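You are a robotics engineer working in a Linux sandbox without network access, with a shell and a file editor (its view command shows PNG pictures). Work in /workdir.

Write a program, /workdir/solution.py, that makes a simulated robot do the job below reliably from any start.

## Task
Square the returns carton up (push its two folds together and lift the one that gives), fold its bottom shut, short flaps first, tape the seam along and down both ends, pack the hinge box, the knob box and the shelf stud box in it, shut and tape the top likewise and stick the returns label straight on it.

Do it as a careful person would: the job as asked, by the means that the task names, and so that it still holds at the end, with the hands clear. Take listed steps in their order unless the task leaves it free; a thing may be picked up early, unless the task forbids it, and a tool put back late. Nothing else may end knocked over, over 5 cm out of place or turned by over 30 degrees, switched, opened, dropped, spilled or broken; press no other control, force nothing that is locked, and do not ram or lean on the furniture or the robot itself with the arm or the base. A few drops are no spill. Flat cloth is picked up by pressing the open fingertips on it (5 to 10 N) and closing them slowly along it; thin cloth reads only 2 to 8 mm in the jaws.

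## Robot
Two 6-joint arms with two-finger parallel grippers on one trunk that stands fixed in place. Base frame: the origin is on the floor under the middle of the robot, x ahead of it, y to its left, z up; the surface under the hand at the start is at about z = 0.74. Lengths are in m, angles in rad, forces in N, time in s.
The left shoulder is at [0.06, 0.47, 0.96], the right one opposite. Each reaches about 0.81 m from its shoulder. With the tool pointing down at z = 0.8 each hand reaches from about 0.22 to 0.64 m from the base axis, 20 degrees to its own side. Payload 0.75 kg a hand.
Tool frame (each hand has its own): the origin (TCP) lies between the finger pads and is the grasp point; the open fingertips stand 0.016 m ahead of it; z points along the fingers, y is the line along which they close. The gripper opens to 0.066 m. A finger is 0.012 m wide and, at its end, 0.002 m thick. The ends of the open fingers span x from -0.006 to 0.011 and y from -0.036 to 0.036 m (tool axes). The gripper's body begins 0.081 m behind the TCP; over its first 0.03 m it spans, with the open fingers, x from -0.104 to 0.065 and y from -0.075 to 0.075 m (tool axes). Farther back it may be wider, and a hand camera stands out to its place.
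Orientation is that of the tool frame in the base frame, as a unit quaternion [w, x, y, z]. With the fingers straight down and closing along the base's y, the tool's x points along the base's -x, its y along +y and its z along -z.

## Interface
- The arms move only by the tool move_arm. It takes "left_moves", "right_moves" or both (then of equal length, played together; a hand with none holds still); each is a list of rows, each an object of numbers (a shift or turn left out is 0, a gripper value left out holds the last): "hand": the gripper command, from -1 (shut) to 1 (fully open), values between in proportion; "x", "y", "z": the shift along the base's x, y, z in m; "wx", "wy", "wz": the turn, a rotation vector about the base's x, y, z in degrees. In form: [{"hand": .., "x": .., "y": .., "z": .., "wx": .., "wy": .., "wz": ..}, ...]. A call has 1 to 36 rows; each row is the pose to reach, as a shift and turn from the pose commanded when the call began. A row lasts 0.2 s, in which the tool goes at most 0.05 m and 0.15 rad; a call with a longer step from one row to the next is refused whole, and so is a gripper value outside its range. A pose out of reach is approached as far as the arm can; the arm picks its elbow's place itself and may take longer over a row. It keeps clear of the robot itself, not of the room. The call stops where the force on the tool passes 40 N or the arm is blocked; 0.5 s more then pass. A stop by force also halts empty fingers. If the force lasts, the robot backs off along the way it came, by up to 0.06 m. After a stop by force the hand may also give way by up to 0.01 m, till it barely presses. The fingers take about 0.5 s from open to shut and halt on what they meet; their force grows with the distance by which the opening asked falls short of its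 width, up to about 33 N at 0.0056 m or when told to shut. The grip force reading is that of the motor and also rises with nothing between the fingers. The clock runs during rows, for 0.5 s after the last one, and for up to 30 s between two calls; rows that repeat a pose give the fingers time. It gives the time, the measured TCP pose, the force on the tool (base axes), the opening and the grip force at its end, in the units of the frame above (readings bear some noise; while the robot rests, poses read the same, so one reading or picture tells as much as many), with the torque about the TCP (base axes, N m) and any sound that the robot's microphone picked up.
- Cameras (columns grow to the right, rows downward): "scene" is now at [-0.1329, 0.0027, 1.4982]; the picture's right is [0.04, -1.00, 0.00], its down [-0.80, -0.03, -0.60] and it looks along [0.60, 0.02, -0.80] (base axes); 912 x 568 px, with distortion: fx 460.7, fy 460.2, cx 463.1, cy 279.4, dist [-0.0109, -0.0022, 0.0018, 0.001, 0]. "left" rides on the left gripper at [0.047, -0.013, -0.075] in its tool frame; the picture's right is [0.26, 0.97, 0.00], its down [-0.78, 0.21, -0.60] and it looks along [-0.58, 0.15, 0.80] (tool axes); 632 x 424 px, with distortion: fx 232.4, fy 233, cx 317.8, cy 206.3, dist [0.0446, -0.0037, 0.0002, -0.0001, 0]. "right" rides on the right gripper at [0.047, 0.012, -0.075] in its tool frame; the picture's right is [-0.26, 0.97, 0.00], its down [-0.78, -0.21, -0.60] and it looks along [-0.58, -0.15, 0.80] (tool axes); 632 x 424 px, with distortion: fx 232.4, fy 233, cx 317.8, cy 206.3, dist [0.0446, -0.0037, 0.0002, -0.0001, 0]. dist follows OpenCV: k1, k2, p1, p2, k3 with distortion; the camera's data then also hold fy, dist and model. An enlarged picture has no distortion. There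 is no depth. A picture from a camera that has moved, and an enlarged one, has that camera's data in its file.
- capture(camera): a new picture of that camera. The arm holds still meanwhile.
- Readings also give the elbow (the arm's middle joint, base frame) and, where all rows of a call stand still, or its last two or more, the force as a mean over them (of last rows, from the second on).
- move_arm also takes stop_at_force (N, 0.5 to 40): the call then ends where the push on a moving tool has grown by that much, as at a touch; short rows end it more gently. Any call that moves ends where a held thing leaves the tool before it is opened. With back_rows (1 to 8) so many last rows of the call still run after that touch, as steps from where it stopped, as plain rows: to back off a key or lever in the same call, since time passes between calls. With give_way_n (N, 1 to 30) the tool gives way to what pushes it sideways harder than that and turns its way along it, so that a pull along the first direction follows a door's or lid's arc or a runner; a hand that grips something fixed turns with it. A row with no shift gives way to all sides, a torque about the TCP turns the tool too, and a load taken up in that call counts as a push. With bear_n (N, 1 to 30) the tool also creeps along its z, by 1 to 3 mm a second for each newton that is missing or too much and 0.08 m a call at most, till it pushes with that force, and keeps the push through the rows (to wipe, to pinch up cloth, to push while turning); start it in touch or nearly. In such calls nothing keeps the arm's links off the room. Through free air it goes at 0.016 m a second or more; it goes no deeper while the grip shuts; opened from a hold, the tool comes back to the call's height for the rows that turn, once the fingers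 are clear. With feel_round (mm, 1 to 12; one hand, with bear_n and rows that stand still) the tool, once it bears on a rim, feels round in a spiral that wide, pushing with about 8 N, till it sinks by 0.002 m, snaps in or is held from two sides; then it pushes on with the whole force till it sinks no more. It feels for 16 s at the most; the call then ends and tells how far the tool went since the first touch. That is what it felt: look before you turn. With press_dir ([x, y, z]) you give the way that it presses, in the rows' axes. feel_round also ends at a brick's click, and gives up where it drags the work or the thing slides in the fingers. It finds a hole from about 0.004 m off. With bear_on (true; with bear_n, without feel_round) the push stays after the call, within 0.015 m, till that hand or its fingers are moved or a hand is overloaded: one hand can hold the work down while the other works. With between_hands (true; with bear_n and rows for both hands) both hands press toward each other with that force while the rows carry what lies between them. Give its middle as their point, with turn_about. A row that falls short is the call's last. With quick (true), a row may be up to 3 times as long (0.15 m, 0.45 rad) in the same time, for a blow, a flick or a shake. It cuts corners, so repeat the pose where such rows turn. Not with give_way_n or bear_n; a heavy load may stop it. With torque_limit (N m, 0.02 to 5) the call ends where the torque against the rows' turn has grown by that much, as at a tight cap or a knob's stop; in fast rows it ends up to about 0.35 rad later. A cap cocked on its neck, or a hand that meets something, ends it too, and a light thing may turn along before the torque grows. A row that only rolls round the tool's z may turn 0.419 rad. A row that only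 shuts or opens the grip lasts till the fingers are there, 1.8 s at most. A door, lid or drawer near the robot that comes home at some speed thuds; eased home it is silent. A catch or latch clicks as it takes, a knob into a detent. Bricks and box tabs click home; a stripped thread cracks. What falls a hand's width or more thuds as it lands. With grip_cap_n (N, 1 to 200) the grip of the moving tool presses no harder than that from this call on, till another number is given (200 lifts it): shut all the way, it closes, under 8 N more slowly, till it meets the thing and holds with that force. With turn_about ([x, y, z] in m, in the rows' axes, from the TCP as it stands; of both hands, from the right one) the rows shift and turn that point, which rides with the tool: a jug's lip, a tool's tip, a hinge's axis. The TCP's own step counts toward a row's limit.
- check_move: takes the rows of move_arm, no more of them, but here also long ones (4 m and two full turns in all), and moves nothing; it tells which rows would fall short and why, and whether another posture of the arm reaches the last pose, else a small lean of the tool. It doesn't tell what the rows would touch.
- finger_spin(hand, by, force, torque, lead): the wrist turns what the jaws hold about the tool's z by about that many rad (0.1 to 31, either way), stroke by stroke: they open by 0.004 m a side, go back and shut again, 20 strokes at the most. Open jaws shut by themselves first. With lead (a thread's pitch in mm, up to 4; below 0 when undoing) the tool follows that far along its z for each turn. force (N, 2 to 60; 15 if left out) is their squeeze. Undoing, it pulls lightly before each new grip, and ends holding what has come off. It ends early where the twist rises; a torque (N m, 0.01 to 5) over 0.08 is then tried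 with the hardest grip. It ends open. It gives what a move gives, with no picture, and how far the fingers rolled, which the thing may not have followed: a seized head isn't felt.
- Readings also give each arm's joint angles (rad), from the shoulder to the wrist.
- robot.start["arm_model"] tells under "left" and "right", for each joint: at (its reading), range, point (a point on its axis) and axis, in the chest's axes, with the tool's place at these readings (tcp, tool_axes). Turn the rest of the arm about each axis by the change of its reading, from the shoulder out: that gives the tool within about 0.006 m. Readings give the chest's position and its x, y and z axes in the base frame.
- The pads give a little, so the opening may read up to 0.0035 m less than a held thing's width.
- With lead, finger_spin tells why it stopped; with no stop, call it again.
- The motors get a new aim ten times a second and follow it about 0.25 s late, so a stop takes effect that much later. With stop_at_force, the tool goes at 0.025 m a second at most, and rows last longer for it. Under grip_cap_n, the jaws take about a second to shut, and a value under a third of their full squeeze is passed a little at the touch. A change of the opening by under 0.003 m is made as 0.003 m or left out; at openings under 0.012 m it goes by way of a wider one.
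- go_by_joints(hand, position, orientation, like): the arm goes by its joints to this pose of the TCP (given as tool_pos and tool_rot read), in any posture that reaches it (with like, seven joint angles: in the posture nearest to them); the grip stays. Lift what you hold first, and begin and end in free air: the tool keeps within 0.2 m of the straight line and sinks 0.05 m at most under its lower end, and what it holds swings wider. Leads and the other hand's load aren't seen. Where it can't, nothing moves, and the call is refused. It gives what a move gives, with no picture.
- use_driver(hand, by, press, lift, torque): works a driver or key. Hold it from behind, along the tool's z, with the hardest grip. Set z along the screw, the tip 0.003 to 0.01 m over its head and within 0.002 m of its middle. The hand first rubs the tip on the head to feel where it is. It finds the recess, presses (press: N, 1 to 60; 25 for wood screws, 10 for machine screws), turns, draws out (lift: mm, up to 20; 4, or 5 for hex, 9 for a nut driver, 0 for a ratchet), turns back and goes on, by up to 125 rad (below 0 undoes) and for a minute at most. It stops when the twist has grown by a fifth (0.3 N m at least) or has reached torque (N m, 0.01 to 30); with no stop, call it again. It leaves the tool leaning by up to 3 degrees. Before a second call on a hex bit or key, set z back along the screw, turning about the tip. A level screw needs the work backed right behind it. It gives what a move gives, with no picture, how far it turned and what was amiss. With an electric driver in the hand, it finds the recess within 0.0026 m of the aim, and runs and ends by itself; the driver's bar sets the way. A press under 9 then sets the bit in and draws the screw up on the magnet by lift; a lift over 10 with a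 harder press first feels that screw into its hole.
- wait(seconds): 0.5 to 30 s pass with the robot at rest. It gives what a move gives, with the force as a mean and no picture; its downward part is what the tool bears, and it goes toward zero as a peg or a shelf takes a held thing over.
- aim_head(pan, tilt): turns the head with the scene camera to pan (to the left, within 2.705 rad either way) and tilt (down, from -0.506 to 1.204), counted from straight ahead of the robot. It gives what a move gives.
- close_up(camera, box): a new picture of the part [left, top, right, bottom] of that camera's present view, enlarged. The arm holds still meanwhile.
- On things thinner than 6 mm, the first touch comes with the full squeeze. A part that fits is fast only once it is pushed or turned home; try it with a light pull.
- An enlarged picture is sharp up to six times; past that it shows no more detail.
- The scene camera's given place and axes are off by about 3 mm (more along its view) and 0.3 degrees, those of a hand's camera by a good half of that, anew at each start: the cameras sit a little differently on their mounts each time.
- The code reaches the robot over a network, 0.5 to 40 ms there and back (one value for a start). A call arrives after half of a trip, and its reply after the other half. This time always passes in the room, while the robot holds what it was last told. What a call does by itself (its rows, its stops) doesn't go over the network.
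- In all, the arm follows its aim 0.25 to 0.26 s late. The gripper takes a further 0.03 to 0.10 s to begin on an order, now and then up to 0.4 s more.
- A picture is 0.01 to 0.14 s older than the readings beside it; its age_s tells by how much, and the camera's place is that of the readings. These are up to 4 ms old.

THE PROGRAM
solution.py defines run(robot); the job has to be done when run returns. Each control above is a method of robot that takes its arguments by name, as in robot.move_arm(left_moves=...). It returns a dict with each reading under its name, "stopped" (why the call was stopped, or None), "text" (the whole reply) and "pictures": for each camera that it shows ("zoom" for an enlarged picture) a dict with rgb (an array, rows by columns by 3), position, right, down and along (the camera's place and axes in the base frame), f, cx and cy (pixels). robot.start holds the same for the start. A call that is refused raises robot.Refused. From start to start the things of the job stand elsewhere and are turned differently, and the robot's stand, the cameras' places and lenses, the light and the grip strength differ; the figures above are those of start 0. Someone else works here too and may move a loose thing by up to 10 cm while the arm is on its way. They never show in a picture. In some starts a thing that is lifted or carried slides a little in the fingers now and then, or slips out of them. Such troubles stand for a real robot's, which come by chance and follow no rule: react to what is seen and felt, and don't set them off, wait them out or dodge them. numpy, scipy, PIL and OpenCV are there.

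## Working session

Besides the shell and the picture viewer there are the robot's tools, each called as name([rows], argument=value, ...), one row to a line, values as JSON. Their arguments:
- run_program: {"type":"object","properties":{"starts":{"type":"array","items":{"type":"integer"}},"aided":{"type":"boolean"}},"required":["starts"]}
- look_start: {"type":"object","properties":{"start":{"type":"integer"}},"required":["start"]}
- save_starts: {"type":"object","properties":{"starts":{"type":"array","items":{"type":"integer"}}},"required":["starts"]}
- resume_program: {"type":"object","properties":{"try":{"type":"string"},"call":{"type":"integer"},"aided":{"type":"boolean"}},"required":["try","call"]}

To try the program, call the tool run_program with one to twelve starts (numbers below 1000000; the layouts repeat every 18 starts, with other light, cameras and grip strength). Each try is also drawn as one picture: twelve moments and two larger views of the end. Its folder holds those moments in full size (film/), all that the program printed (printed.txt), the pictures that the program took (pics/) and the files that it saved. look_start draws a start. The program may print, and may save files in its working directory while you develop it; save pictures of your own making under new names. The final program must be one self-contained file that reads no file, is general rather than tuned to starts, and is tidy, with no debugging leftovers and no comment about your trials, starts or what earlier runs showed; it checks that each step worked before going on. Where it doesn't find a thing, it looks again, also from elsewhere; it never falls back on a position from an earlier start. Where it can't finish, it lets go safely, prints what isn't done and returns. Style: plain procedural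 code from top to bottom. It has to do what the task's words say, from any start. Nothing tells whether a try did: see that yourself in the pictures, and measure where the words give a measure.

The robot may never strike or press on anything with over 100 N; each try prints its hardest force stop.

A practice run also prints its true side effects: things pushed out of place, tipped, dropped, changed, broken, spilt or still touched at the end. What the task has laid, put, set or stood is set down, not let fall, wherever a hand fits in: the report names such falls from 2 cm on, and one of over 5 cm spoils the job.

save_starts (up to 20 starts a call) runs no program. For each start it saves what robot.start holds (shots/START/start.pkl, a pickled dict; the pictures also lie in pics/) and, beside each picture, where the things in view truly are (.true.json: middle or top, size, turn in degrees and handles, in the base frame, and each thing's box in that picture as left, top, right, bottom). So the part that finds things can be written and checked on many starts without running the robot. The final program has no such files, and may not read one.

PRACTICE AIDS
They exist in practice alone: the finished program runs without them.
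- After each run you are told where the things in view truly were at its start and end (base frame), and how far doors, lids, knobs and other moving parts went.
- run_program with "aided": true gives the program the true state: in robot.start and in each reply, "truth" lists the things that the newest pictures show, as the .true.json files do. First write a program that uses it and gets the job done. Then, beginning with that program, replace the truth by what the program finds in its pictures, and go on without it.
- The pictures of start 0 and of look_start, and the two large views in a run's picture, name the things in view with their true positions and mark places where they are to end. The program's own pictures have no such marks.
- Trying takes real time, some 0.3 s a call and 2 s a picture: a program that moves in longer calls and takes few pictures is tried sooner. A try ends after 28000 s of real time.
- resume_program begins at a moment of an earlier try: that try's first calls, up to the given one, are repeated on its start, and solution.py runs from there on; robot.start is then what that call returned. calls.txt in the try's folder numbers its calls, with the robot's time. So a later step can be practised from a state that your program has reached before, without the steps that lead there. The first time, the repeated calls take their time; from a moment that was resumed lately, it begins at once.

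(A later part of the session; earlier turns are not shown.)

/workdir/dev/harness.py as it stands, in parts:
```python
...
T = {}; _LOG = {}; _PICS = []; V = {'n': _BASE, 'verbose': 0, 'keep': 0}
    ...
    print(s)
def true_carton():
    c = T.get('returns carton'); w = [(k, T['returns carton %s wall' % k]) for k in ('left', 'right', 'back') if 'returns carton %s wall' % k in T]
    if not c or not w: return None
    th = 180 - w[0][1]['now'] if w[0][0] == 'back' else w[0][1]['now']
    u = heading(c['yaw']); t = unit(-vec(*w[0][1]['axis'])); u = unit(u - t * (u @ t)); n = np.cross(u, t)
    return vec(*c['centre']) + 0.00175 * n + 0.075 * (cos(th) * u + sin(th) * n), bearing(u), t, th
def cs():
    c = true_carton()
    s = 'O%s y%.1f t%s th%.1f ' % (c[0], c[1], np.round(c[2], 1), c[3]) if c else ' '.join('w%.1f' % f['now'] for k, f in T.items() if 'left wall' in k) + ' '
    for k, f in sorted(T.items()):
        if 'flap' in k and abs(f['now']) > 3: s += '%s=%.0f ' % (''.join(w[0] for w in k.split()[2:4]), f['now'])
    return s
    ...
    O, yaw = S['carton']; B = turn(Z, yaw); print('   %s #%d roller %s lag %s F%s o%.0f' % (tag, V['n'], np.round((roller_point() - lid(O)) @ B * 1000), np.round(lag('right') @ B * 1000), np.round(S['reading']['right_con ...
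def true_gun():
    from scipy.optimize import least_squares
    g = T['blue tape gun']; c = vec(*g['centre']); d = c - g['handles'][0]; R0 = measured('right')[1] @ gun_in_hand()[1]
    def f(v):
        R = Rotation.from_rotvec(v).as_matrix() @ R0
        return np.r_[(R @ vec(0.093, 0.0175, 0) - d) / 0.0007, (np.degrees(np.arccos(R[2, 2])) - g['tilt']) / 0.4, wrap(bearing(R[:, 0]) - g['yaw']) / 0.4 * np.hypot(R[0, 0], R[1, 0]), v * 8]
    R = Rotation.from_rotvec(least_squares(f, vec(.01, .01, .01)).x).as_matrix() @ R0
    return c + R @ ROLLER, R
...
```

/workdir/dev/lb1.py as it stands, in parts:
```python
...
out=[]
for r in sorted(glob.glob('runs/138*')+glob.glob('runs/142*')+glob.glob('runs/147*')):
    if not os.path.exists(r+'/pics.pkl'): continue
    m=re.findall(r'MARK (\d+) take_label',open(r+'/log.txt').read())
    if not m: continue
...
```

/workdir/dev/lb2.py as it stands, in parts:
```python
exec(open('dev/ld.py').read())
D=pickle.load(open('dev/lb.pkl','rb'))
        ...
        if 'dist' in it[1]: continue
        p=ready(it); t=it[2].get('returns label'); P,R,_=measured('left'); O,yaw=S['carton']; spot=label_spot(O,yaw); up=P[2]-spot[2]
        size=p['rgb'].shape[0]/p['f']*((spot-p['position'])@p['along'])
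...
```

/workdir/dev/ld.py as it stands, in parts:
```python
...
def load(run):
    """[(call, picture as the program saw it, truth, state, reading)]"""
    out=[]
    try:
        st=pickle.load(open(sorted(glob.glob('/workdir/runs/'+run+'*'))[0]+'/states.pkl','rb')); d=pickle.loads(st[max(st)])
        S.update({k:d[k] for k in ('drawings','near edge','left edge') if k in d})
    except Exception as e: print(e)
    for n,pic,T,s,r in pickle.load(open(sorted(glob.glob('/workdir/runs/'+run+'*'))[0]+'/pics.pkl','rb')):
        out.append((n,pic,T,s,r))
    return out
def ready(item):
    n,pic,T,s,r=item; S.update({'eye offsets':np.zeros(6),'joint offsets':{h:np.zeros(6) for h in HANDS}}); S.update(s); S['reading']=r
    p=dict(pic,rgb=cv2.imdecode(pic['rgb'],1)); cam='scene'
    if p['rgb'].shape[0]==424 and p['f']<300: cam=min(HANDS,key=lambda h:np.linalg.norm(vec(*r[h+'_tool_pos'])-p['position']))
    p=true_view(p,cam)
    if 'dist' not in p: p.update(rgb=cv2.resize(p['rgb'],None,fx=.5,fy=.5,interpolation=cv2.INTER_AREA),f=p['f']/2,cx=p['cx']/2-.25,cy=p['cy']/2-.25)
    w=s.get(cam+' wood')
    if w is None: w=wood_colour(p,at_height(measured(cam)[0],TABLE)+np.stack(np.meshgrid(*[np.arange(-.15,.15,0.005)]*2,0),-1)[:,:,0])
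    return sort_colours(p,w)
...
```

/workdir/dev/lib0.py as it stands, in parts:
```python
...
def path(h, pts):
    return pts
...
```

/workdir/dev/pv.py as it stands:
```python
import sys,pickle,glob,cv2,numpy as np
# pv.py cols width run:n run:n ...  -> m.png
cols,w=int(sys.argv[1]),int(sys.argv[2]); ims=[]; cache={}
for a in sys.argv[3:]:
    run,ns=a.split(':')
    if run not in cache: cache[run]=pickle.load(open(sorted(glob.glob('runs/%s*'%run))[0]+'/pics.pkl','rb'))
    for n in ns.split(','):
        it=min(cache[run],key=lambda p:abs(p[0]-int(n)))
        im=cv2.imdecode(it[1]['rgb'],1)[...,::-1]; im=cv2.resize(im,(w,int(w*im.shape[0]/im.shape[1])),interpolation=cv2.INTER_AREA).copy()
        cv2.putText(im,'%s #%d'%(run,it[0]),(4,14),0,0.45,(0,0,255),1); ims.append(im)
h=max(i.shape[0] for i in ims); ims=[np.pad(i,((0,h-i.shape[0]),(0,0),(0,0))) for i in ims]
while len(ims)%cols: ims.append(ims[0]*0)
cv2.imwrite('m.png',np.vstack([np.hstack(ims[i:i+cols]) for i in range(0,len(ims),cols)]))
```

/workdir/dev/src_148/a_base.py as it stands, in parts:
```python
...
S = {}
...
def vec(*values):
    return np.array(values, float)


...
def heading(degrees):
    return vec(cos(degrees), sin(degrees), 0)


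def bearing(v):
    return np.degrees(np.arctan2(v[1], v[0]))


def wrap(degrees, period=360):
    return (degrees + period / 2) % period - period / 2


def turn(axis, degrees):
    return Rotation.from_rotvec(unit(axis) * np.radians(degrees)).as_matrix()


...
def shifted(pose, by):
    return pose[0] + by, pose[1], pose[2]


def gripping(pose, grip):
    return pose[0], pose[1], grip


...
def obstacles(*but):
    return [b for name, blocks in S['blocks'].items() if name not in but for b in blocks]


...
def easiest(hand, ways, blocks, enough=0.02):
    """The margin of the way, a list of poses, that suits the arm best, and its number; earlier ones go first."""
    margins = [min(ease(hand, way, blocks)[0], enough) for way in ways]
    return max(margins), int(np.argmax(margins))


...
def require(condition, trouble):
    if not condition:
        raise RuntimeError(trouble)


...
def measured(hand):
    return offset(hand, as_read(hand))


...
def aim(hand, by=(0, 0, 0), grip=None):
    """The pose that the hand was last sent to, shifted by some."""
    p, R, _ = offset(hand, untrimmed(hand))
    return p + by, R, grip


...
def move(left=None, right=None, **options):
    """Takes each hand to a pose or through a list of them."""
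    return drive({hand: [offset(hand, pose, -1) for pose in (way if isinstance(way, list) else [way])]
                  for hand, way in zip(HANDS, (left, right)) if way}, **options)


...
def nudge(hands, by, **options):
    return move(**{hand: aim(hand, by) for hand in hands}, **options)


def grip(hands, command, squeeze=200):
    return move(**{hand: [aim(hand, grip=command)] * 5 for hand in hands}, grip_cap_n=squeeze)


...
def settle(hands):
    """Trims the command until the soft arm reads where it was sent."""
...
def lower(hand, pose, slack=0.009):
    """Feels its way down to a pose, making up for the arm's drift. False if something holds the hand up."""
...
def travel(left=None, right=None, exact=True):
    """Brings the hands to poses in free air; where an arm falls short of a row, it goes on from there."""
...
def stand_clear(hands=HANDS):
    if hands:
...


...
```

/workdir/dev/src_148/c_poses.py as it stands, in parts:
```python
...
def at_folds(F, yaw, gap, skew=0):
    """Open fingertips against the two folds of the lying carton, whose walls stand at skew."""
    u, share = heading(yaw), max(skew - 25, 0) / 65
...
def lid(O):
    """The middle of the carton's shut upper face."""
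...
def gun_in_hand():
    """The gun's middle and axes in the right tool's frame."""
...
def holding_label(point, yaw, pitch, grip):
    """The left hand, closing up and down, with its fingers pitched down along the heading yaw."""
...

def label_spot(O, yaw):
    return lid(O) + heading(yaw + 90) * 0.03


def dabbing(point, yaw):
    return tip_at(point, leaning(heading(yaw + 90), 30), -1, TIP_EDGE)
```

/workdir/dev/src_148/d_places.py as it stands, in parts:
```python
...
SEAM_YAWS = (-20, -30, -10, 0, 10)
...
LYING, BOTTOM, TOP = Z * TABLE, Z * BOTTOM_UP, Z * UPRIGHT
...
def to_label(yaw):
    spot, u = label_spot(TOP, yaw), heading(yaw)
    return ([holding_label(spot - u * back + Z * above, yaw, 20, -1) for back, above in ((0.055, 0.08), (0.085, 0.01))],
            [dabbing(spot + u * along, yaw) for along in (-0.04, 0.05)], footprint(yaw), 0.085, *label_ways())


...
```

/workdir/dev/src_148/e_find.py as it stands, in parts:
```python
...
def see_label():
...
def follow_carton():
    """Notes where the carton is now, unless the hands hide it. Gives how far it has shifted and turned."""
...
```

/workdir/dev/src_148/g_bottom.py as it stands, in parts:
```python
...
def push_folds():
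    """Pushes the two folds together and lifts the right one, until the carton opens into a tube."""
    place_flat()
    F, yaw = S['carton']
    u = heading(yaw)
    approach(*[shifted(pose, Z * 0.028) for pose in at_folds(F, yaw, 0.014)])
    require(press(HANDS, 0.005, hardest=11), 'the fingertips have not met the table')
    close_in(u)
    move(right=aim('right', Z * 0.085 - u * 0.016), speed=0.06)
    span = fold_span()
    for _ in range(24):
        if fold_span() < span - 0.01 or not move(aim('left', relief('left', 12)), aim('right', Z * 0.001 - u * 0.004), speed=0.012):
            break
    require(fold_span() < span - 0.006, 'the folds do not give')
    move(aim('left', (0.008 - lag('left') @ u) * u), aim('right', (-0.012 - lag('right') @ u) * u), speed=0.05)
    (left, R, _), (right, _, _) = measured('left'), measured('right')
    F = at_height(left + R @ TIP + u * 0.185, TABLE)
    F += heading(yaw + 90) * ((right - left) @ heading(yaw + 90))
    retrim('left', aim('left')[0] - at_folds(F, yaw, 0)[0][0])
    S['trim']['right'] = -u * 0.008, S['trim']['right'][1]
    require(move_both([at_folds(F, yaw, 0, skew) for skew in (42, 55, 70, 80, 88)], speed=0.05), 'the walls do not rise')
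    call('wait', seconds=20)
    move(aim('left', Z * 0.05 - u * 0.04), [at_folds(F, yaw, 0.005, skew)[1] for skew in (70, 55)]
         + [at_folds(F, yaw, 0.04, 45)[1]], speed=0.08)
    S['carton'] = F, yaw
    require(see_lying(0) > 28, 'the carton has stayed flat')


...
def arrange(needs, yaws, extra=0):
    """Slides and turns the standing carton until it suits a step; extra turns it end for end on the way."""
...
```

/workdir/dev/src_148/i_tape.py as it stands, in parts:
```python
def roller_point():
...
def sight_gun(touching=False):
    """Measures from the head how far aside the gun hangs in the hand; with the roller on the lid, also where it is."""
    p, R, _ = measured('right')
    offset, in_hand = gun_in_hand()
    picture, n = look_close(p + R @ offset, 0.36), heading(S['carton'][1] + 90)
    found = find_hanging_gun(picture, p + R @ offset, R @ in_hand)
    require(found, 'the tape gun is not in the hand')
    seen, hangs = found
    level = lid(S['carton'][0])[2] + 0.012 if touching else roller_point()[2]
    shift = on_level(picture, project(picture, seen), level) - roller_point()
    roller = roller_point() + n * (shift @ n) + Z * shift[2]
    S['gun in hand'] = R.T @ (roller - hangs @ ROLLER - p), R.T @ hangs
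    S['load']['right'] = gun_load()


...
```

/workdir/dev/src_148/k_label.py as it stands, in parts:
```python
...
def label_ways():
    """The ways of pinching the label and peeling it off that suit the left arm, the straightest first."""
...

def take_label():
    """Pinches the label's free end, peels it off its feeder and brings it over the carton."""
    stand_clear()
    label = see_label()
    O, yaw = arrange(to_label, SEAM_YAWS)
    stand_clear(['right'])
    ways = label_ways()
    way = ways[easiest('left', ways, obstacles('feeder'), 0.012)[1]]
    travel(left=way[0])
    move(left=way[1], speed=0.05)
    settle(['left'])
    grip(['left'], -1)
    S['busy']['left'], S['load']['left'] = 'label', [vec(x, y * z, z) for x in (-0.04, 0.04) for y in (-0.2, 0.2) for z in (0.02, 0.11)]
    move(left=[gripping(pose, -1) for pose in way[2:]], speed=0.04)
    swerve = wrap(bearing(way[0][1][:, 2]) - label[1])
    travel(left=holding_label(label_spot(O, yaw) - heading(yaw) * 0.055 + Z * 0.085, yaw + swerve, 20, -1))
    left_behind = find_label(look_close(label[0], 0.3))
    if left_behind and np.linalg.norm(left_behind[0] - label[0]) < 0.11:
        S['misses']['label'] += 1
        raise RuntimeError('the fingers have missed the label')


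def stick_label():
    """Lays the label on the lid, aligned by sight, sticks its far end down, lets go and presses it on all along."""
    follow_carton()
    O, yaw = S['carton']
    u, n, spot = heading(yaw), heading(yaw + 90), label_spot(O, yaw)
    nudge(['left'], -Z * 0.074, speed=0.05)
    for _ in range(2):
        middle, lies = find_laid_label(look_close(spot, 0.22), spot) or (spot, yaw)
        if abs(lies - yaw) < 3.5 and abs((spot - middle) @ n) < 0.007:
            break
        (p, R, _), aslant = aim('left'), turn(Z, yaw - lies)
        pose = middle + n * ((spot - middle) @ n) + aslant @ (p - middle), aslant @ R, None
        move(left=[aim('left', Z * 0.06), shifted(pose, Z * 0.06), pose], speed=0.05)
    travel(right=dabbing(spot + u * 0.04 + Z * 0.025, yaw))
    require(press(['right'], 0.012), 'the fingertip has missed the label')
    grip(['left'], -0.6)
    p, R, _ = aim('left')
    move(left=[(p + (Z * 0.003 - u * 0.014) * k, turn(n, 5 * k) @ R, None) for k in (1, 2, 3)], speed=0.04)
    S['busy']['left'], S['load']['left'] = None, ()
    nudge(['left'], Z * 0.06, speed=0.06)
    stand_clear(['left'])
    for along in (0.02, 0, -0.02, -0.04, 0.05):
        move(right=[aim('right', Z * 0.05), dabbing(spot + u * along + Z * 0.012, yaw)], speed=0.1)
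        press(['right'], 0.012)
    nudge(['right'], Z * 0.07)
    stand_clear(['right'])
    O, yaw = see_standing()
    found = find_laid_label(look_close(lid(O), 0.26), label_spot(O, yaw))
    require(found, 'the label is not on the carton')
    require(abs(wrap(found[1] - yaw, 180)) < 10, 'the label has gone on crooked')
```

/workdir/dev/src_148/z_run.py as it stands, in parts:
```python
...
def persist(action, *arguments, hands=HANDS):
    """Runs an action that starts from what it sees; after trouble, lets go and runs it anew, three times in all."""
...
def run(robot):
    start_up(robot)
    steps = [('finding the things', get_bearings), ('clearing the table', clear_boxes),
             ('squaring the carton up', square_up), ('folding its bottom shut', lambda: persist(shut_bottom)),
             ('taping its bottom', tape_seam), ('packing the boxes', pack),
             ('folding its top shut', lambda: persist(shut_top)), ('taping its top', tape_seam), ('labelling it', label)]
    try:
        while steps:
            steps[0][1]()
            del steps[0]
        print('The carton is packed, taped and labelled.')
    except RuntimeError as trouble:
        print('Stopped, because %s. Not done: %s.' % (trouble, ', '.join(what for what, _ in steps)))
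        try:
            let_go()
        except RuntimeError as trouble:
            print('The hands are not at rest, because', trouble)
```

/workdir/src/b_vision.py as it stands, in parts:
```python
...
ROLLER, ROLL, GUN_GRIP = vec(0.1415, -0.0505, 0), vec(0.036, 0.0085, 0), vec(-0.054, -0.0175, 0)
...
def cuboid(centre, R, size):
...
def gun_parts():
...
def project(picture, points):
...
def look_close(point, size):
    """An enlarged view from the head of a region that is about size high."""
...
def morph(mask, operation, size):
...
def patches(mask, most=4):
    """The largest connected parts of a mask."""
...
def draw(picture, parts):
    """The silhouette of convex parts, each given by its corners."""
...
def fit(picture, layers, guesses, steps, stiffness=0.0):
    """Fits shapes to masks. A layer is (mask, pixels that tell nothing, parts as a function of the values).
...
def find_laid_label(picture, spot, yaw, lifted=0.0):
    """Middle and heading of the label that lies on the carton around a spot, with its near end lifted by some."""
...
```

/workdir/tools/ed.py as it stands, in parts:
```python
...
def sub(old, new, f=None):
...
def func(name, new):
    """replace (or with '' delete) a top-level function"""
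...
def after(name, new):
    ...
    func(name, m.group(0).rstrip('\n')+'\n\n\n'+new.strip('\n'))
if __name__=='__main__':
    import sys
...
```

```bash
cd /workdir && PYTHONPATH=tools python3 - <<'P'
from ed import *
sub("""    move(aim('left', Z * 0.05 - u * 0.04), [at_folds(F, yaw, 0.005, skew)[1] for skew in (70, 55)]
         + [at_folds(F, yaw, 0.04, 45)[1]], speed=0.08)""",
"""    move([aim('left', Z * up - u * back) for up, back in ((0.03, 0.008), (0.06, 0.012), (0.08, 0.035))],
         [at_folds(F, yaw, gap, skew)[1] for gap, skew in ((0.005, 70), (0.005, 55), (0.04, 45))], speed=0.08)""")
func('take_label','''def take_label():
    """Pinches the label's free end, peels it off its feeder and lets its far end down on the lid."""
    stand_clear()
    label = see_label()
    O, yaw = arrange(to_label, SEAM_YAWS)
    stand_clear(['right'])
    ways = label_ways()
    way = ways[easiest('left', ways, obstacles('feeder'), 0.012)[1]]
    travel(left=way[0])
    move(left=way[1], speed=0.05)
    settle(['left'])
    grip(['left'], -1)
    S['busy']['left'], S['load']['left'] = 'label', [vec(x, y * z, z) for x in (-0.04, 0.04) for y in (-0.2, 0.2) for z in (0.02, 0.11)]
    S['misses']['label'] += 1
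    move(left=[gripping(pose, -1) for pose in way[2:]], speed=0.04)
    swerve = wrap(bearing(way[0][1][:, 2]) - label[1])
    travel(left=over_lid(O, yaw, 0.085, swerve))
    follow_carton()
    move(left=[over_lid(*S['carton'], above, swerve) for above in (0.085, 0.034)], speed=0.05)
    lower('left', over_lid(*S['carton'], 0.021, swerve))
    return see_laid_label()
''')
after('label_ways','''def see_laid_label():
    """Where the label lies on the lid while the left hand holds its near end."""
    spot = label_spot(*S['carton'])
    found = find_laid_label(look_close(spot, 0.22), spot, S['carton'][1], measured('left')[0][2] - spot[2])
    require(found, 'the fingers have missed the label')
    return found
''')
sub('''def stick_label():
    """Lays the label on the lid, aligned by sight, sticks its far end down, lets go and presses it on all along."""
    follow_carton()
''','''def stick_label(middle, lies):
    """Aligns the label before it lies flat and its glue takes, sticks its far end down, lets go and presses it on all along."""
''')
sub('''    nudge(['left'], -Z * 0.074, speed=0.05)
    for _ in range(2):
        middle, lies = find_laid_label(look_close(spot, 0.22), spot) or (spot, yaw)
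        if abs(lies - yaw) < 3.5 and abs((spot - middle) @ n) < 0.007:
            break
        (p, R, _), aslant = aim('left'), turn(Z, yaw - lies)
        pose = middle + n * ((spot - middle) @ n) + aslant @ (p - middle), aslant @ R, None
        move(left=[aim('left', Z * 0.06), shifted(pose, Z * 0.06), pose], speed=0.05)
''','''    for askew, aside in ((4, 0.012), (7, 0.02)):
        if abs(lies - yaw) > askew or abs((spot - middle) @ n) > aside:
            aslant = turn(Z, yaw - lies)
            pose = middle + n * ((spot - middle) @ n) + aslant @ (measured('left')[0] - middle), aslant @ aim('left')[1], None
            move(left=[aim('left', Z * 0.04), shifted(pose, Z * 0.04), shifted(pose, Z * 0.012)], speed=0.05)
            lower('left', pose)
            middle, lies = see_laid_label()
    nudge(['left'], Z * (spot[2] + 0.012 - measured('left')[0][2]), speed=0.05)
''')
sub("find_laid_label(look_close(lid(O), 0.26), label_spot(O, yaw))","find_laid_label(look_close(lid(O), 0.26), label_spot(O, yaw), yaw)")
sub("abs(wrap(found[1] - yaw, 180)) < 10","abs(found[1] - yaw) < 10")
func('label_spot','''def label_spot(O, yaw):
    return lid(O) + heading(yaw + 90) * 0.025


def over_lid(O, yaw, above, swerve=0, back=0.058):
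    """The left hand holds the label's near end over its place."""
    return holding_label(label_spot(O, yaw) - heading(yaw) * back + Z * above, yaw + swerve, 20, -1)
''')
sub("[holding_label(spot - u * back + Z * above, yaw, 20, -1) for back, above in ((0.055, 0.08), (0.085, 0.01))]","[over_lid(TOP, yaw, 0.08), over_lid(TOP, yaw, 0.01, back=0.085)]")
func('label','')
sub("('labelling it', label)]","\n             ('labelling it', lambda: stick_label(*persist(take_label)))]")
sub("('taping its top', tape_seam), \n","('taping its top', tape_seam),\n")
P
grep -n "misses" src/*.py | cut -c1-140; sed -n 160,168p dev/harness.py | cut -c1-260;  grep -E "tape #|choose to_tape" runs/147_start27/log.txt | tr -s ' ' | tail -42 | paste - - - 
```

```text
src/a_base.py:490:             busy={hand: None for hand in HANDS}, misses={'flap': 0, 'label': 0})
src/e_find.py:181:        misses = []
src/e_find.py:185:            misses.append(miss / np.sqrt(1 + np.linalg.norm(miss) / 2))
src/e_find.py:186:        return np.concatenate(misses + [shares])
src/g_bottom.py:107:    hinge = upper_hinge(F, yaw, skew) + (heading(yaw + 90) - Z) * 0.003 * (1 + S['misses']['flap'])
src/g_bottom.py:123:        S['misses']['flap'] += 1
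src/k_label.py:7:    ways = [[at_feeder(S['label'], along + 0.005 * S['misses']['label'], above, pitch, swerve) for along, above in (
src/k_label.py:35:    S['misses']['label'] += 1
    c = true_carton(); O, yaw = S['carton']; yt = yaw + wrap(c[1] - yaw, 180); B = turn(Z, yt)
    print('   inside', *['%s%s %.0f t%.0f' % (k[0], np.round((T[k]['centre'] - at_height(c[0], TABLE)) @ B * 1000).astype(int), wrap(T[k]['yaw'] - yt - 90, 180), T[k].get('tilt', 0)) for k in BOXES if k in T and np.linalg.norm(T[k]['centre'] - c[0]) < 0.13])
_after('pack_box', lambda r, *a: inside())
def lab(*a,**k):
    t=T.get("returns label"); c=true_carton(); O,yaw=(c[0],wrap(c[1],180)) if c else S["carton"]
    t and print("   label at", np.round((vec(*t["centre"])-lid(O))@turn(Z,yaw)*1000), round(t["yaw"]+90-yaw), t["tilt"], t["foot_top_z"])
_after('find_laid_label', lambda r, *a: (print('   stuck', r and (np.round((r[0] - lid(S['carton'][0])) @ turn(Z, S['carton'][1]) * 1000), round(r[1] - S['carton'][1], 1))), lab()))
_after('follow_carton', lambda r: _carton_report([]))
def ingun(tag=''):
 tape #620 .#.#.##### near wall False	 tape #688 .....##### near wall False	 choose to_tape [ 0.35 -0.06] -30 15
 tape #802 #########. near wall True	 tape #826 ########## near wall True	 tape #898 ########## near wall True
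 choose to_tape [ 0.35 -0.06] -30 15	 tape #954 ########## near wall True	 tape #983 .......... near wall False
 tape #1221 .##.###### near wall False	 tape #1290 ....###### near wall False	 choose to_tape [ 0.34 -0.05] 10 11
 tape #1396 ########## near wall True	 tape #1469 ########## near wall True	 choose to_tape [ 0.34 -0.05] 10 11
 tape #1531 ########## near wall False	 choose to_tape [ 0.34 -0.05] 10 11	 tape #1663 ########## near wall True
 choose to_tape [ 0.34 -0.05] 10 11	 tape #1723 ########## near wall False	 choose to_tape [ 0.34 -0.05] 10 11
 tape #1861 ########## near wall True	 choose to_tape [ 0.34 -0.05] 10 11	 tape #1925 ########## near wall False
 choose to_tape [ 0.34 -0.05] 10 11	 tape #2067 ########## near wall True	 choose to_tape [ 0.34 -0.05] 10 11
 tape #2132 ########## near wall False	 choose to_tape [ 0.34 -0.05] 10 11	 tape #2273 ########## near wall True
 choose to_tape [ 0.34 -0.05] 10 11	 tape #2337 ########## near wall False	 choose to_tape [ 0.34 -0.05] 10 11
```

```bash
cd /workdir && cat dev/ws2.py | head -30; python3 dev/ws2.py 147_start27 147_start9; python3 dev/pv.py 4 380 147_start27:1469,1531,1723,2337; sed -n 168,185p dev/harness.py | cut -c1-330
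```

```text
import sys,re
# per wall pass: opening first-last, twist median, true n at 14/26/37 mm down, swing, tilt
for run in sys.argv[1:]:
    L=open('runs/%s/log.txt'%run).read().split('\n'); rows=[]
    for l in L:
        m=re.match(r'    #(\d+) \[(.*?)\] lag\[(.*?)\] F\[(.*?)\] M(\S+) o(\S+) TRUE \[(.*?)\] t(\S+) sw(\S+) C\[(.*?)\] (\S+)',l)
        if m: rows.append((int(m[1]),[float(v) for v in m[2].split()],float(m[5]),float(m[6]),[float(v) for v in m[7].split()],float(m[8]),float(m[9]),m[10],m[11]))
        if 'wall done' in l:
            w=[r for r in rows[-50:] if r[4][0]>110 and r[4][2]<-4 and r[2]<-0.2]
            if w:
                at=[min(w,key=lambda r:abs(r[4][2]+d)) for d in (14,26,37)]
                print(run[4:],'#%d'%w[0][0],'o%.1f-%.1f'%(w[0][3],w[-1][3]),' '.join('M%.2f n%.0f s%.0f t%.0f|'%(-r[2],r[4][1],r[6],r[5]) for r in at),'deep %.0f'%w[-1][4][2],'C',' '.join(w[-1][7].split()),w[-1][8])
            rows=[]
start27 #646 o19.4-22.4 M0.70 n-7 s1 t70| M0.67 n-5 s2 t68| M0.63 n1 s4 t67| deep -47 C -1. 9. 5
start27 #854 o19.4-22.1 M0.68 n-5 s-1 t69| M0.72 n-1 s1 t68| M0.72 n0 s2 t67| deep -49 C -4. 4. 4
start27 #1251 o19.4-21.9 M0.69 n5 s1 t72| M0.66 n10 s2 t70| M0.72 n13 s4 t68| deep -48 C -1. -0. 0
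start27 #1422 o19.4-22.1 M0.64 n14 s3 t70| M0.69 n18 s5 t69| M0.71 n21 s6 t68| deep -44 C -5. -1. 0
start27 #1620 o19.4-21.6 M0.67 n15 s3 t73| M0.67 n18 s5 t70| M0.66 n19 s6 t69| deep -47 C -3. 0. 0
start27 #1818 o19.4-21.0 M0.65 n16 s5 t71| M0.66 n16 s6 t71| M0.63 n16 s6 t71| deep -45 C 0. -0. 0
start27 #2026 o19.4-22.2 M0.71 n18 s4 t70| M0.72 n20 s5 t67| M0.73 n24 s7 t66| deep -48 C -1. 0. 1
start27 #2233 o19.4-21.4 M0.64 n20 s5 t69| M0.67 n20 s6 t68| M0.61 n22 s6 t68| deep -46 C -0. -1. 0
start9 #667 o19.2-19.8 M0.76 n-4 s-1 t75| M0.82 n-4 s0 t75| M0.92 n-5 s-0 t74| deep -53 C -5. -3. 4
start9 #845 o19.2-19.8 M0.80 n-5 s-1 t74| M0.73 n-5 s0 t74| M0.71 n-5 s0 t74| deep -51 C -3. 1. 3
start9 #1295 o19.2-19.8 M0.78 n3 s-0 t74| M0.92 n4 s1 t74| M0.85 n2 s1 t74| deep -48 C -4. -2. -1
start9 #1472 o19.2-19.5 M0.80 n15 s3 t75| M0.78 n9 s4 t74| M0.79 n6 s4 t74| deep -49 C -5. -0. -1
def ingun(tag=''):
    peek(0.3, measured('right')[0])
    if 'blue tape gun' not in T: return print('   ingun o%.1f' % (opening('right') * 1000))
    P, R = true_gun(); c = P - R @ ROLLER; p, H, _ = measured('right')
    print('   ingun o%.1f g%.0f' % (opening('right') * 1000, S['reading']['right_grip_force']), np.round((p - c) @ R * 1000), np.round(np.degrees(turn_between(GUN_AS_TAKEN[1], H.T @ R))))
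_after('grip_gun', lambda r, gun, pose: print('   gripped o%.1f miss%s lag%.0f F%.0f' % (opening('right') * 1000, np.round((measured('right')[0] - pose[0]) @ pose[1] * 1000).astype(int), lag('right')[2] * 1000, force('right')[2])))
_after('box_inside', lambda r, pic, name, *a: print('   box inside', name, '%.2f' % r))
```

View /workdir/m.png

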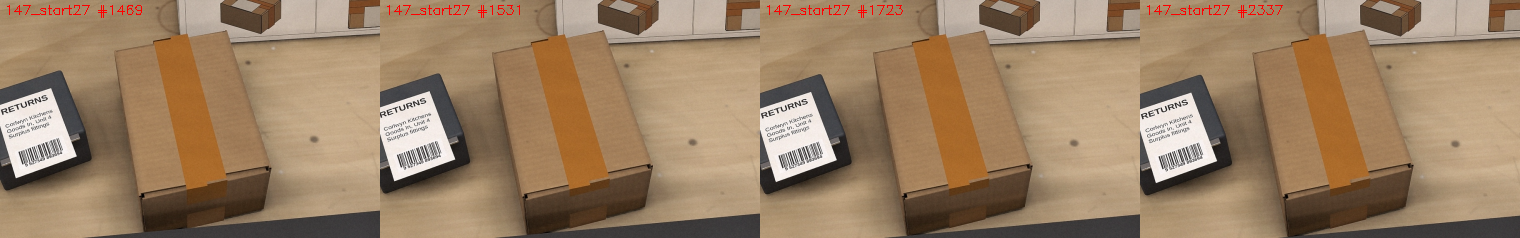

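```bash
cd /workdir && cat r.sh; ./r.sh 147_start27 2010 2060 | cut -c1-120; grep -E "^ {1,3}[a-z]" runs/147_start27/log.txt | awk '/#199[0-9]/{f=1} f; /#206[0-9]/{if(f)exit}' | cut -c1-150
```

```text
#!/bin/bash
# r.sh run first last : roller log between calls, short
cd /workdir; grep -E '^    #' runs/$1*/log.txt | awk -v a=$2 -v b=$3 '{n=substr($1,2)+0} n>=a&&n<=b' | sed 's/  */ /g; s/\. / /g; s/\.\]/]/g; s/\[ /[/g; s/ TRUE//; s/ lag/ L/; s/-0\([] ]\)/0\1/g' | sed "${CUT:-s/ C\[.*//}" | cut -c1-100
 #2010 [71 0 10] L[1 9 11] F[1 1 0] M0.18 o19.5 [69 6 11] t97 sw2
 #2011 [71 2 9] L[1 7 5] F[1 1 3] M0.33 o19.5 [68 10 12] t98 sw3
 #2012 [71 3 9] L[0 6 3] F[1 0 4] M0.36 o19.5 [68 10 12] t98 sw3
 #2013 [72 5 9] L[0 4 0] F[1 0 5] M0.43 o19.5 [67 10 10] t98 sw3
 #2015 [138 2 35] L[10 8 22] F[-5 -2 -3] M0.20 o19.5 [134 13 32] t80 sw3
 #2020 [145 -2 -11] L[8 6 28] F[4 2 -4] M0.20 o19.5 [141 9 -14] t78 sw3
 #2021 [139 -5 -18] L[9 9 37] F[7 2 -7] M0.16 o19.4 [136 5 -21] t79 sw2
 #2022 [136 -6 -10] L[7 11 36] F[6 2 -6] M0.18 o19.4 [133 3 -14] t79 sw2
 #2023 [131 -4 -8] L[7 11 36] F[6 2 -5] M0.16 o19.4 [126 6 -11] t79 sw2
 #2024 [129 -5 -7] L[4 12 35] F[7 3 -6] M0.05 o19.4 [126 5 -10] t78 sw2
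 #2025 [128 -6 -5] L[0 15 34] F[7 3 -7] M-0.16 o19.4 [126 3 -9] t78 sw2
 #2026 [126 -2 -3] L[-3 17 31] F[8 1 -7] M-0.28 o19.4 [126 8 -6] t77 sw2
 #2027 [125 -1 -4] L[-5 19 31] F[9 1 -6] M-0.44 o19.4 [127 9 -8] t76 sw2
 #2030 [123 -1 -5] L[-8 23 31] F[10 2 -6] M-0.54 o19.5 [127 9 -8] t75 sw2
 #2031 [119 3 -5] L[-9 23 31] F[9 1 -6] M-0.63 o19.8 [123 12 -9] t75 sw2
 #2032 [117 4 -6] L[-11 23 31] F[9 1 -6] M-0.67 o20.0 [125 13 -9] t74 sw2
 #2033 [114 4 -5] L[-12 24 30] F[10 2 -6] M-0.69 o20.2 [125 14 -8] t73 sw2
 #2034 [111 4 -6] L[-12 24 30] F[10 2 -6] M-0.69 o20.3 [127 14 -8] t72 sw2
 #2035 [109 3 -6] L[-13 25 31] F[10 1 -5] M-0.68 o20.5 [126 16 -8] t72 sw3
 #2036 [106 4 -6] L[-12 24 31] F[10 2 -6] M-0.74 o21.0 [125 16 -8] t71 sw3
 #2037 [105 4 -7] L[-12 22 27] F[10 3 -5] M-0.72 o21.0 [125 16 -9] t71 sw3
 #2038 [103 3 -11] L[-10 20 25] F[10 2 -5] M-0.69 o21.1 [125 16 -12] t70 sw3
 #2039 [102 3 -13] L[-10 19 23] F[9 1 -4] M-0.71 o21.3 [123 18 -15] t70 sw4
 #2040 [101 3 -15] L[-10 18 20] F[8 2 -4] M-0.72 o21.3 [124 18 -16] t69 sw4
 #2041 [99 3 -18] L[-9 16 17] F[8 2 -4] M-0.75 o21.4 [124 20 -19] t68 sw5
 #2042 [99 3 -18] L[-8 14 13] F[7 1 -3] M-0.69 o21.4 [124 20 -19] t68 sw5
 #2043 [99 1 -21] L[-9 15 10] F[6 1 -1] M-0.71 o21.6 [124 21 -21] t68 sw5
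 #2044 [98 1 -25] L[-8 14 9] F[5 1 -2] M-0.72 o21.8 [125 20 -25] t67 sw5
 #2045 [97 0 -30] L[-8 14 9] F[6 1 -2] M-0.68 o21.8 [123 20 -30] t67 sw6
 #2046 [97 1 -31] L[-10 13 5] F[4 -1 1] M-0.55 o21.8 [125 22 -30] t67 sw6
 #2047 [97 0 -35] L[-14 16 4] F[4 0 2] M-0.67 o21.8 [126 22 -34] t67 sw7
 #2048 [97 0 -39] L[-15 16 3] F[6 0 1] M-0.73 o21.9 [127 24 -38] t66 sw7
 #2049 [96 -1 -44] L[-14 17 3] F[4 0 0] M-0.67 o22.1 [129 27 -42] t65 sw8
 #2050 [96 -1 -50] L[-15 18 4] F[5 0 1] M-0.61 o22.2 [129 29 -48] t65 sw9
 #2051 [86 -1 59] L[2 9 35] F[5 1 -6] M0.01 o19.4 [87 33 53] t96 sw9
 #2056 [46 -701 -63] L[4 1 4] F[0 -2 -3] M0.24 o19.2 [40 -703 -77] t1 sw-20
```

```bash
cd /workdir && python3 tools/ed.py find_hanging_gun gun_parts; grep -n "^ROLL\|^GUN\|^WALL\|^NOSE\|^SEAM" src/*.py; cat > dev/sg1.py <<'P'
exec(open('dev/ld.py').read())
import os
h=open('dev/harness.py').read(); exec(h[h.index('def true_gun'):].split('\ndef ')[0].split('\n_')[0]); exec(h[h.index('def true_carton'):h.index('def cs()')]); T={}
if __name__=='__main__' and len(sys.argv)>1 and sys.argv[1]=='make':
    out=[]
    for r in sorted(glob.glob('runs/142*')+glob.glob('runs/147*')+glob.glob('runs/1[5-9]*')):
        if not os.path.exists(r+'/pics.pkl'): continue
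        for it in load(os.path.basename(r)):
            if 'dist' in it[1] or 'blue tape gun' not in it[2] or it[2]['blue tape gun']['centre'][2]<0.9: continue
            p=ready(it); P,R,_=measured('right'); g=P+R@gun_in_hand()[0]
            size=p['rgb'].shape[0]/p['f']*((g-p['position'])@p['along'])
            if abs(size-0.36)<0.012 and np.linalg.norm(project(p,g)-np.array(p['rgb'].shape[1::-1])/2)<8: out.append((os.path.basename(r),it))
    pickle.dump(out,open('dev/sg.pkl','wb')); print(len(out))
P
python3 dev/sg1.py make; cat > dev/sg2.py <<'P'
exec(open('dev/sg1.py').read())
D=pickle.load(open('dev/sg.pkl','rb')); rows=[]
for r,it in D:
    p=ready(it); T.clear(); T.update(it[2]); O,yaw=S['carton']; n=heading(yaw+90); u=heading(yaw); Pt,Rt=true_gun()
    rel=(Pt-lid(O))@turn(Z,yaw); kind='wall' if rel[0]>0.11 else 'touch' if rel[2]<0.018 else 'air'
    before=(roller_point()-Pt)@n; look_close=lambda *a: p; S['load']={}
    try: sight_gun(kind=='touch'); e=(roller_point()-Pt)@n
    except RuntimeError: e=np.nan; print('fail',r,it[0])
    rows.append((r,it[0],kind,yaw,before*1000,e*1000))
pickle.dump(rows,open('dev/sg2.pkl','wb'))
for kind in ('air','touch','wall'):
    for lo,hi in ((-50,-22),(-22,-10),(-10,2),(2,30)):
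        A=np.array([x[4:] for x in rows if x[2]==kind and lo<=x[3]<hi])
        if len(A): print(kind,lo,hi,len(A),'before %.1f sd %.1f'%(A[:,0].mean(),A[:,0].std()),'after %.1f sd %.1f max %.0f'%(np.nanmean(A[:,1]),np.nanstd(A[:,1]),np.nanmax(abs(A[:,1]))))
P
time python3 dev/sg2.py
```

```text
def find_hanging_gun(picture, middle, R):
    """Where the roller of the gun in the hand is, and the gun's axes as it has swung; None if it is not there."""
    def pose(slip, aside, swing, tilt):
        swung = R @ turn(Y, swing) @ turn(Z, tilt)
        return middle + R @ (GUN_GRIP + X * slip + Z * aside) - swung @ GUN_GRIP, swung

    placed = lambda part: lambda *values: [pose(*values)[0] + part @ pose(*values)[1].T]
    layers = []
    for colour, part in (('blue', gun_parts()['handle']), ('orange', gun_parts()['tape'])):
        near = morph(draw(picture, placed(part)(0, 0, 0, 0)), cv2.MORPH_DILATE, 15)
        found = [mask for mask in patches(morph(picture[colour], cv2.MORPH_OPEN, 3), 8) if near[mask].mean() > 0.3]
        if not found:
            return None
        layers.append((np.any(found, axis=0), picture['dark'], placed(part)))
    values, match = fit(picture, layers, [(0, 0, swing, 0) for swing in (0, -20, -10, 10, 20)], (0.01, 0.005, 4, 3),
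                        vec(0.005, 0, 0, 0.004))
    middle, swung = pose(*values)
    return (middle + swung @ ROLLER, R @ turn(Y, values[2])) if match > 0.5 else None

def gun_parts():
    roll = drum(ROLL, 0.054, 0.05)
    return {'roll': roll, 'roller': drum(ROLLER, 0.012, 2 * GUN_HALF), 'tape': np.vstack([roll, drum(ROLLER, 0.012, 0.05)]),
            'hub': drum(ROLL, 0.037, 0), 'handle': cuboid(vec(-0.0915, -0.0175, 0), np.eye(3), vec(0.123, 0.018, 0.034))}

src/b_vision.py:15:SEAM_SPOTS = np.linspace(-0.099, 0.099, 10)
src/b_vision.py:18:ROLLER, ROLL, GUN_GRIP = vec(0.1415, -0.0505, 0), vec(0.036, 0.0085, 0), vec(-0.054, -0.0175, 0)
src/b_vision.py:19:GUN_END, GUN_HALF, GUN_SAG = vec(-0.13, -0.0175, 0), 0.029, 0.015
src/b_vision.py:20:GUN_AS_TAKEN = vec(-0.054, 0.0175, -0.013), np.diag([-1.0, 1, -1])
src/b_vision.py:21:ROLLING_TWIST, WALL_TWIST, WALL_TILT = 0.44, 0.95, 76
src/b_vision.py:22:NOSE = ROLLER + vec(0, -0.01, -GUN_HALF)
src/d_places.py:10:SEAM_YAWS = (-20, -30, -10, 0, 10)
382
fail 147_start34 1170
air -50 -22 24 before 0.3 sd 8.8 after 3.3 sd 3.4 max 13
air -22 -10 70 before -3.8 sd 6.2 after 2.1 sd 2.6 max 8
air -10 2 22 before -1.8 sd 6.6 after -0.5 sd 2.9 max 8
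air 2 30 17 before -1.4 sd 5.7 after -5.0 sd 2.9 max 9
touch -50 -22 29 before 6.0 sd 4.7 after -0.3 sd 3.4 max 12
touch -22 -10 101 before 5.7 sd 3.9 after 0.2 sd 3.2 max 8
touch -10 2 21 before 0.9 sd 3.2 after -1.4 sd 2.4 max 8
touch 2 30 17 before -1.7 sd 4.1 after -7.0 sd 5.1 max 17
wall -50 -22 11 before -1.8 sd 3.4 after 0.3 sd 3.5 max 7
wall -22 -10 49 before -1.3 sd 4.2 after 0.3 sd 4.3 max 17
wall -10 2 10 before -1.1 sd 1.8 after -0.5 sd 2.1 max 4
wall 2 30 11 before -7.6 sd 4.0 after -6.5 sd 3.3 max 12
real	0m30.976s
user	0m30.327s
sys	0m0.523s
```

```bash
cd /workdir && python3 dev/pv.py 3 520 147_start27:2014,2029 147_start34:1170
```

```text
(no output)
```

View /workdir/m.png

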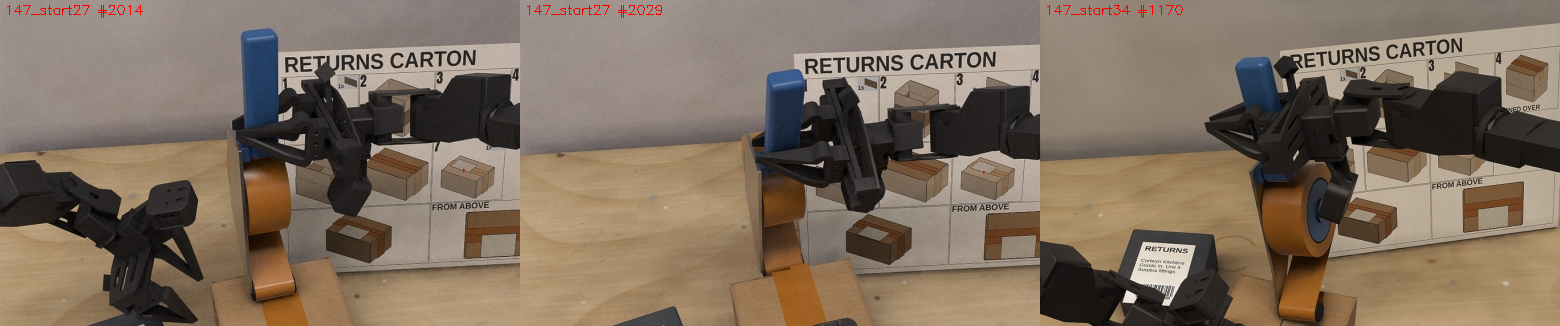

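```bash
cd /workdir && python3 tools/ed.py drum cuboid | grep -v '^$' && PYTHONPATH=tools python3 - <<'P'
from ed import *
func('find_hanging_gun','''def tape_in_view(eye):
    """The faces of the gun's tape that show from a place in its frame; the gun's plate covers one side of the roll."""
    front, back = ([ROLL + heading(bearing(eye) + a) * 0.054 for a in np.linspace(-90, last, 7)] for last in (90, -270))
    side = Z * 0.025
    edges = list(zip(front, front[1:])) + [(ROLL, ROLLER), (ROLLER, ROLLER + heading(bearing(eye) + 90) * 0.012)]
    faces = [(a - side, a + side, b - side, b + side) for a, b in edges]
    return np.array(faces + [vec(*front[i:i + 2], *back[i:i + 2]) + side for i in range(6) if eye[2] > 0])


def find_hanging_gun(picture, middle, R, ignored):
    """Where the roller of the gun in the hand is, and the gun's axes as it has swung; None if it is not there."""
    def pose(slip, aside, swing, tilt):
        swung = R @ turn(Y, swing) @ turn(Z, tilt)
        return middle + R @ (GUN_GRIP + X * slip + Z * aside) - swung @ GUN_GRIP, swung

    placed = lambda parts: lambda *values: pose(*values)[0] + parts @ pose(*values)[1].T
    hidden, layers = picture['dark'] | picture['blue'] | ignored, []
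    for colour, parts in (('blue', gun_parts()['handle'][None]), ('orange', tape_in_view((picture['position'] - middle) @ R))):
        near = morph(draw(picture, placed(parts)(0, 0, 0, 0)), cv2.MORPH_DILATE, 15)
        found = [mask for mask in patches(morph(picture[colour] & ~ignored, cv2.MORPH_OPEN, 3), 8) if near[mask].mean() > 0.3]
        if not found:
            return None
        layers.append((np.any(found, axis=0), hidden, placed(parts)))
    values, match = fit(picture, layers, [(0, 0, swing, 0) for swing in (0, -20, -10, 10, 20)], (0.01, 0.005, 4, 3),
                        vec(0.005, 0, 0, 0.004))
    middle, swung = pose(*values)
    MATCH.append(match)
    return (middle + swung @ ROLLER, R @ turn(Y, values[2])) if match > 0.5 else None
''')
sub("""    picture, n = look_close(p + R @ offset, 0.36), heading(S['carton'][1] + 90)
    found = find_hanging_gun(picture, p + R @ offset, R @ in_hand)
""","""    (O, yaw), picture = S['carton'], look_close(p + R @ offset, 0.36)
    n, behind = heading(yaw + 90), roller_point()[2] < lid(O)[2] + 0.01 and not touching
    ignored = draw(picture, [cuboid(lid(O), turn(Z, yaw), vec(0.235, 0.16 if behind or MODE == 2 else 0.056, 0))]) > 0
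    found = find_hanging_gun(picture, p + R @ offset, R @ in_hand, ignored & (behind or MODE == 2 or picture['orange'] & (MODE == 1)))
""")
P
sed -i 's/^D=pickle.load/MODE=int(sys.argv[1]); MATCH=[]\nD=pickle.load/' dev/sg2.py; echo "print(np.percentile(MATCH,[0,1,10,50]))" >> dev/sg2.py; (python3 dev/sg2.py 0 > /tmp/0; python3 dev/sg2.py 2 > /tmp/2) & python3 dev/sg2.py 1 > /tmp/1; wait; for i in 1 2; do sed -i 's/.*after//' /tmp/$i; done; sed 's/before.*after//' /tmp/0 | paste - /tmp/1 /tmp/2
```

```text
def drum(centre, radius, length):
    return np.array([centre + heading(a) * radius + Z * length * s for a in range(0, 360, 24) for s in (-0.5, 0.5)])
def cuboid(centre, R, size):
    return centre + (vec(*np.ndindex(2, 2, 2)) - 0.5) * size @ R.T
fail 147_start34 1170	fail 147_start34 1170	fail 147_start34 1170
air -50 -22 24  -0.3 sd 3.5 max 10	 0.7 sd 3.6 max 9	 0.1 sd 3.8 max 9
air -22 -10 70  -0.2 sd 2.6 max 5	 0.5 sd 2.6 max 8	 0.4 sd 2.5 max 7
air -10 2 22  -0.9 sd 2.5 max 8	 -1.0 sd 2.7 max 8	 -0.5 sd 2.6 max 8
air 2 30 17  -1.3 sd 1.9 max 5	 -1.8 sd 1.7 max 6	 -0.7 sd 1.7 max 6
touch -50 -22 29  -2.8 sd 2.8 max 13	 0.5 sd 2.2 max 5	 1.1 sd 2.9 max 8
touch -22 -10 101  -2.1 sd 2.3 max 9	 0.5 sd 3.1 max 14	 0.6 sd 2.7 max 8
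touch -10 2 21  -0.8 sd 1.7 max 4	 -0.3 sd 1.5 max 4	 -1.0 sd 2.2 max 8
touch 2 30 17  -2.9 sd 4.0 max 10	 -3.4 sd 4.5 max 11	 -4.0 sd 4.4 max 11
wall -50 -22 11  -0.8 sd 3.5 max 7	 -0.8 sd 3.5 max 7	 -0.8 sd 3.5 max 7
wall -22 -10 49  -1.2 sd 2.1 max 6	 -1.2 sd 2.1 max 6	 -1.2 sd 2.1 max 6
wall -10 2 10  -2.3 sd 1.9 max 6	 -2.3 sd 1.9 max 6	 -2.3 sd 1.9 max 6
wall 2 30 11  -7.4 sd 2.7 max 12	 -7.4 sd 2.7 max 12	 -7.4 sd 2.7 max 12
[0.579 0.615 0.665 0.728]	[0.607 0.626 0.668 0.739]	[0.576 0.642 0.69  0.752]
```

```bash
cd /workdir && cat > /tmp/a.py <<'P'
exec(open('dev/sg1.py').read())
MODE=2; MATCH=[]; ims=[]
for r,it in pickle.load(open('dev/sg.pkl','rb')):
    if (r,it[0]) not in (('147_start27',2029),('147_start27',2014),('147_start34',1170)): continue
    p=ready(it); T.clear(); T.update(it[2]); Pt,Rt=true_gun(); mid=Pt-Rt@ROLLER; look_close=lambda *a: p; S['load']={}
    _fit=fit; got=[]
    def fit(pi,layers,*a):
        v=_fit(pi,layers,*a); got.append((layers,v)); return v
    try: sight_gun(it[0]==2014)
    except RuntimeError: pass
    fit=_fit; K=3; im=p['rgb'].copy(); im[p['orange']]=(255,160,0); im[p['blue']]=(0,0,255); im[p['dark']]//=3; im=cv2.resize(im,None,fx=K,fy=K,interpolation=0)
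    def out(parts,col): cv2.drawContours(im,cv2.findContours(cv2.resize(draw(p,parts),None,fx=K,fy=K,interpolation=0),0,1)[0],-1,col,1)
    out(mid+tape_in_view((p['position']-mid)@Rt)@Rt.T,(0,255,0)); out(mid+gun_parts()['handle'][None]@Rt.T,(0,255,0))
    for layers,v in got:
        print(v)
        for l in layers: out(l[2](*v[0]),(255,0,0))
    ims.append(im[:,420:900])
cv2.imwrite('m.png',np.hstack(ims)[...,::-1])
P
python3 /tmp/a.py
```

```text
(array([-0.002, -0.   , -1.193, -0.854]), np.float64(0.7970502381318175))
(array([ 0.002,  0.001,  0.241, -1.332]), np.float64(0.6832160059281215))
```

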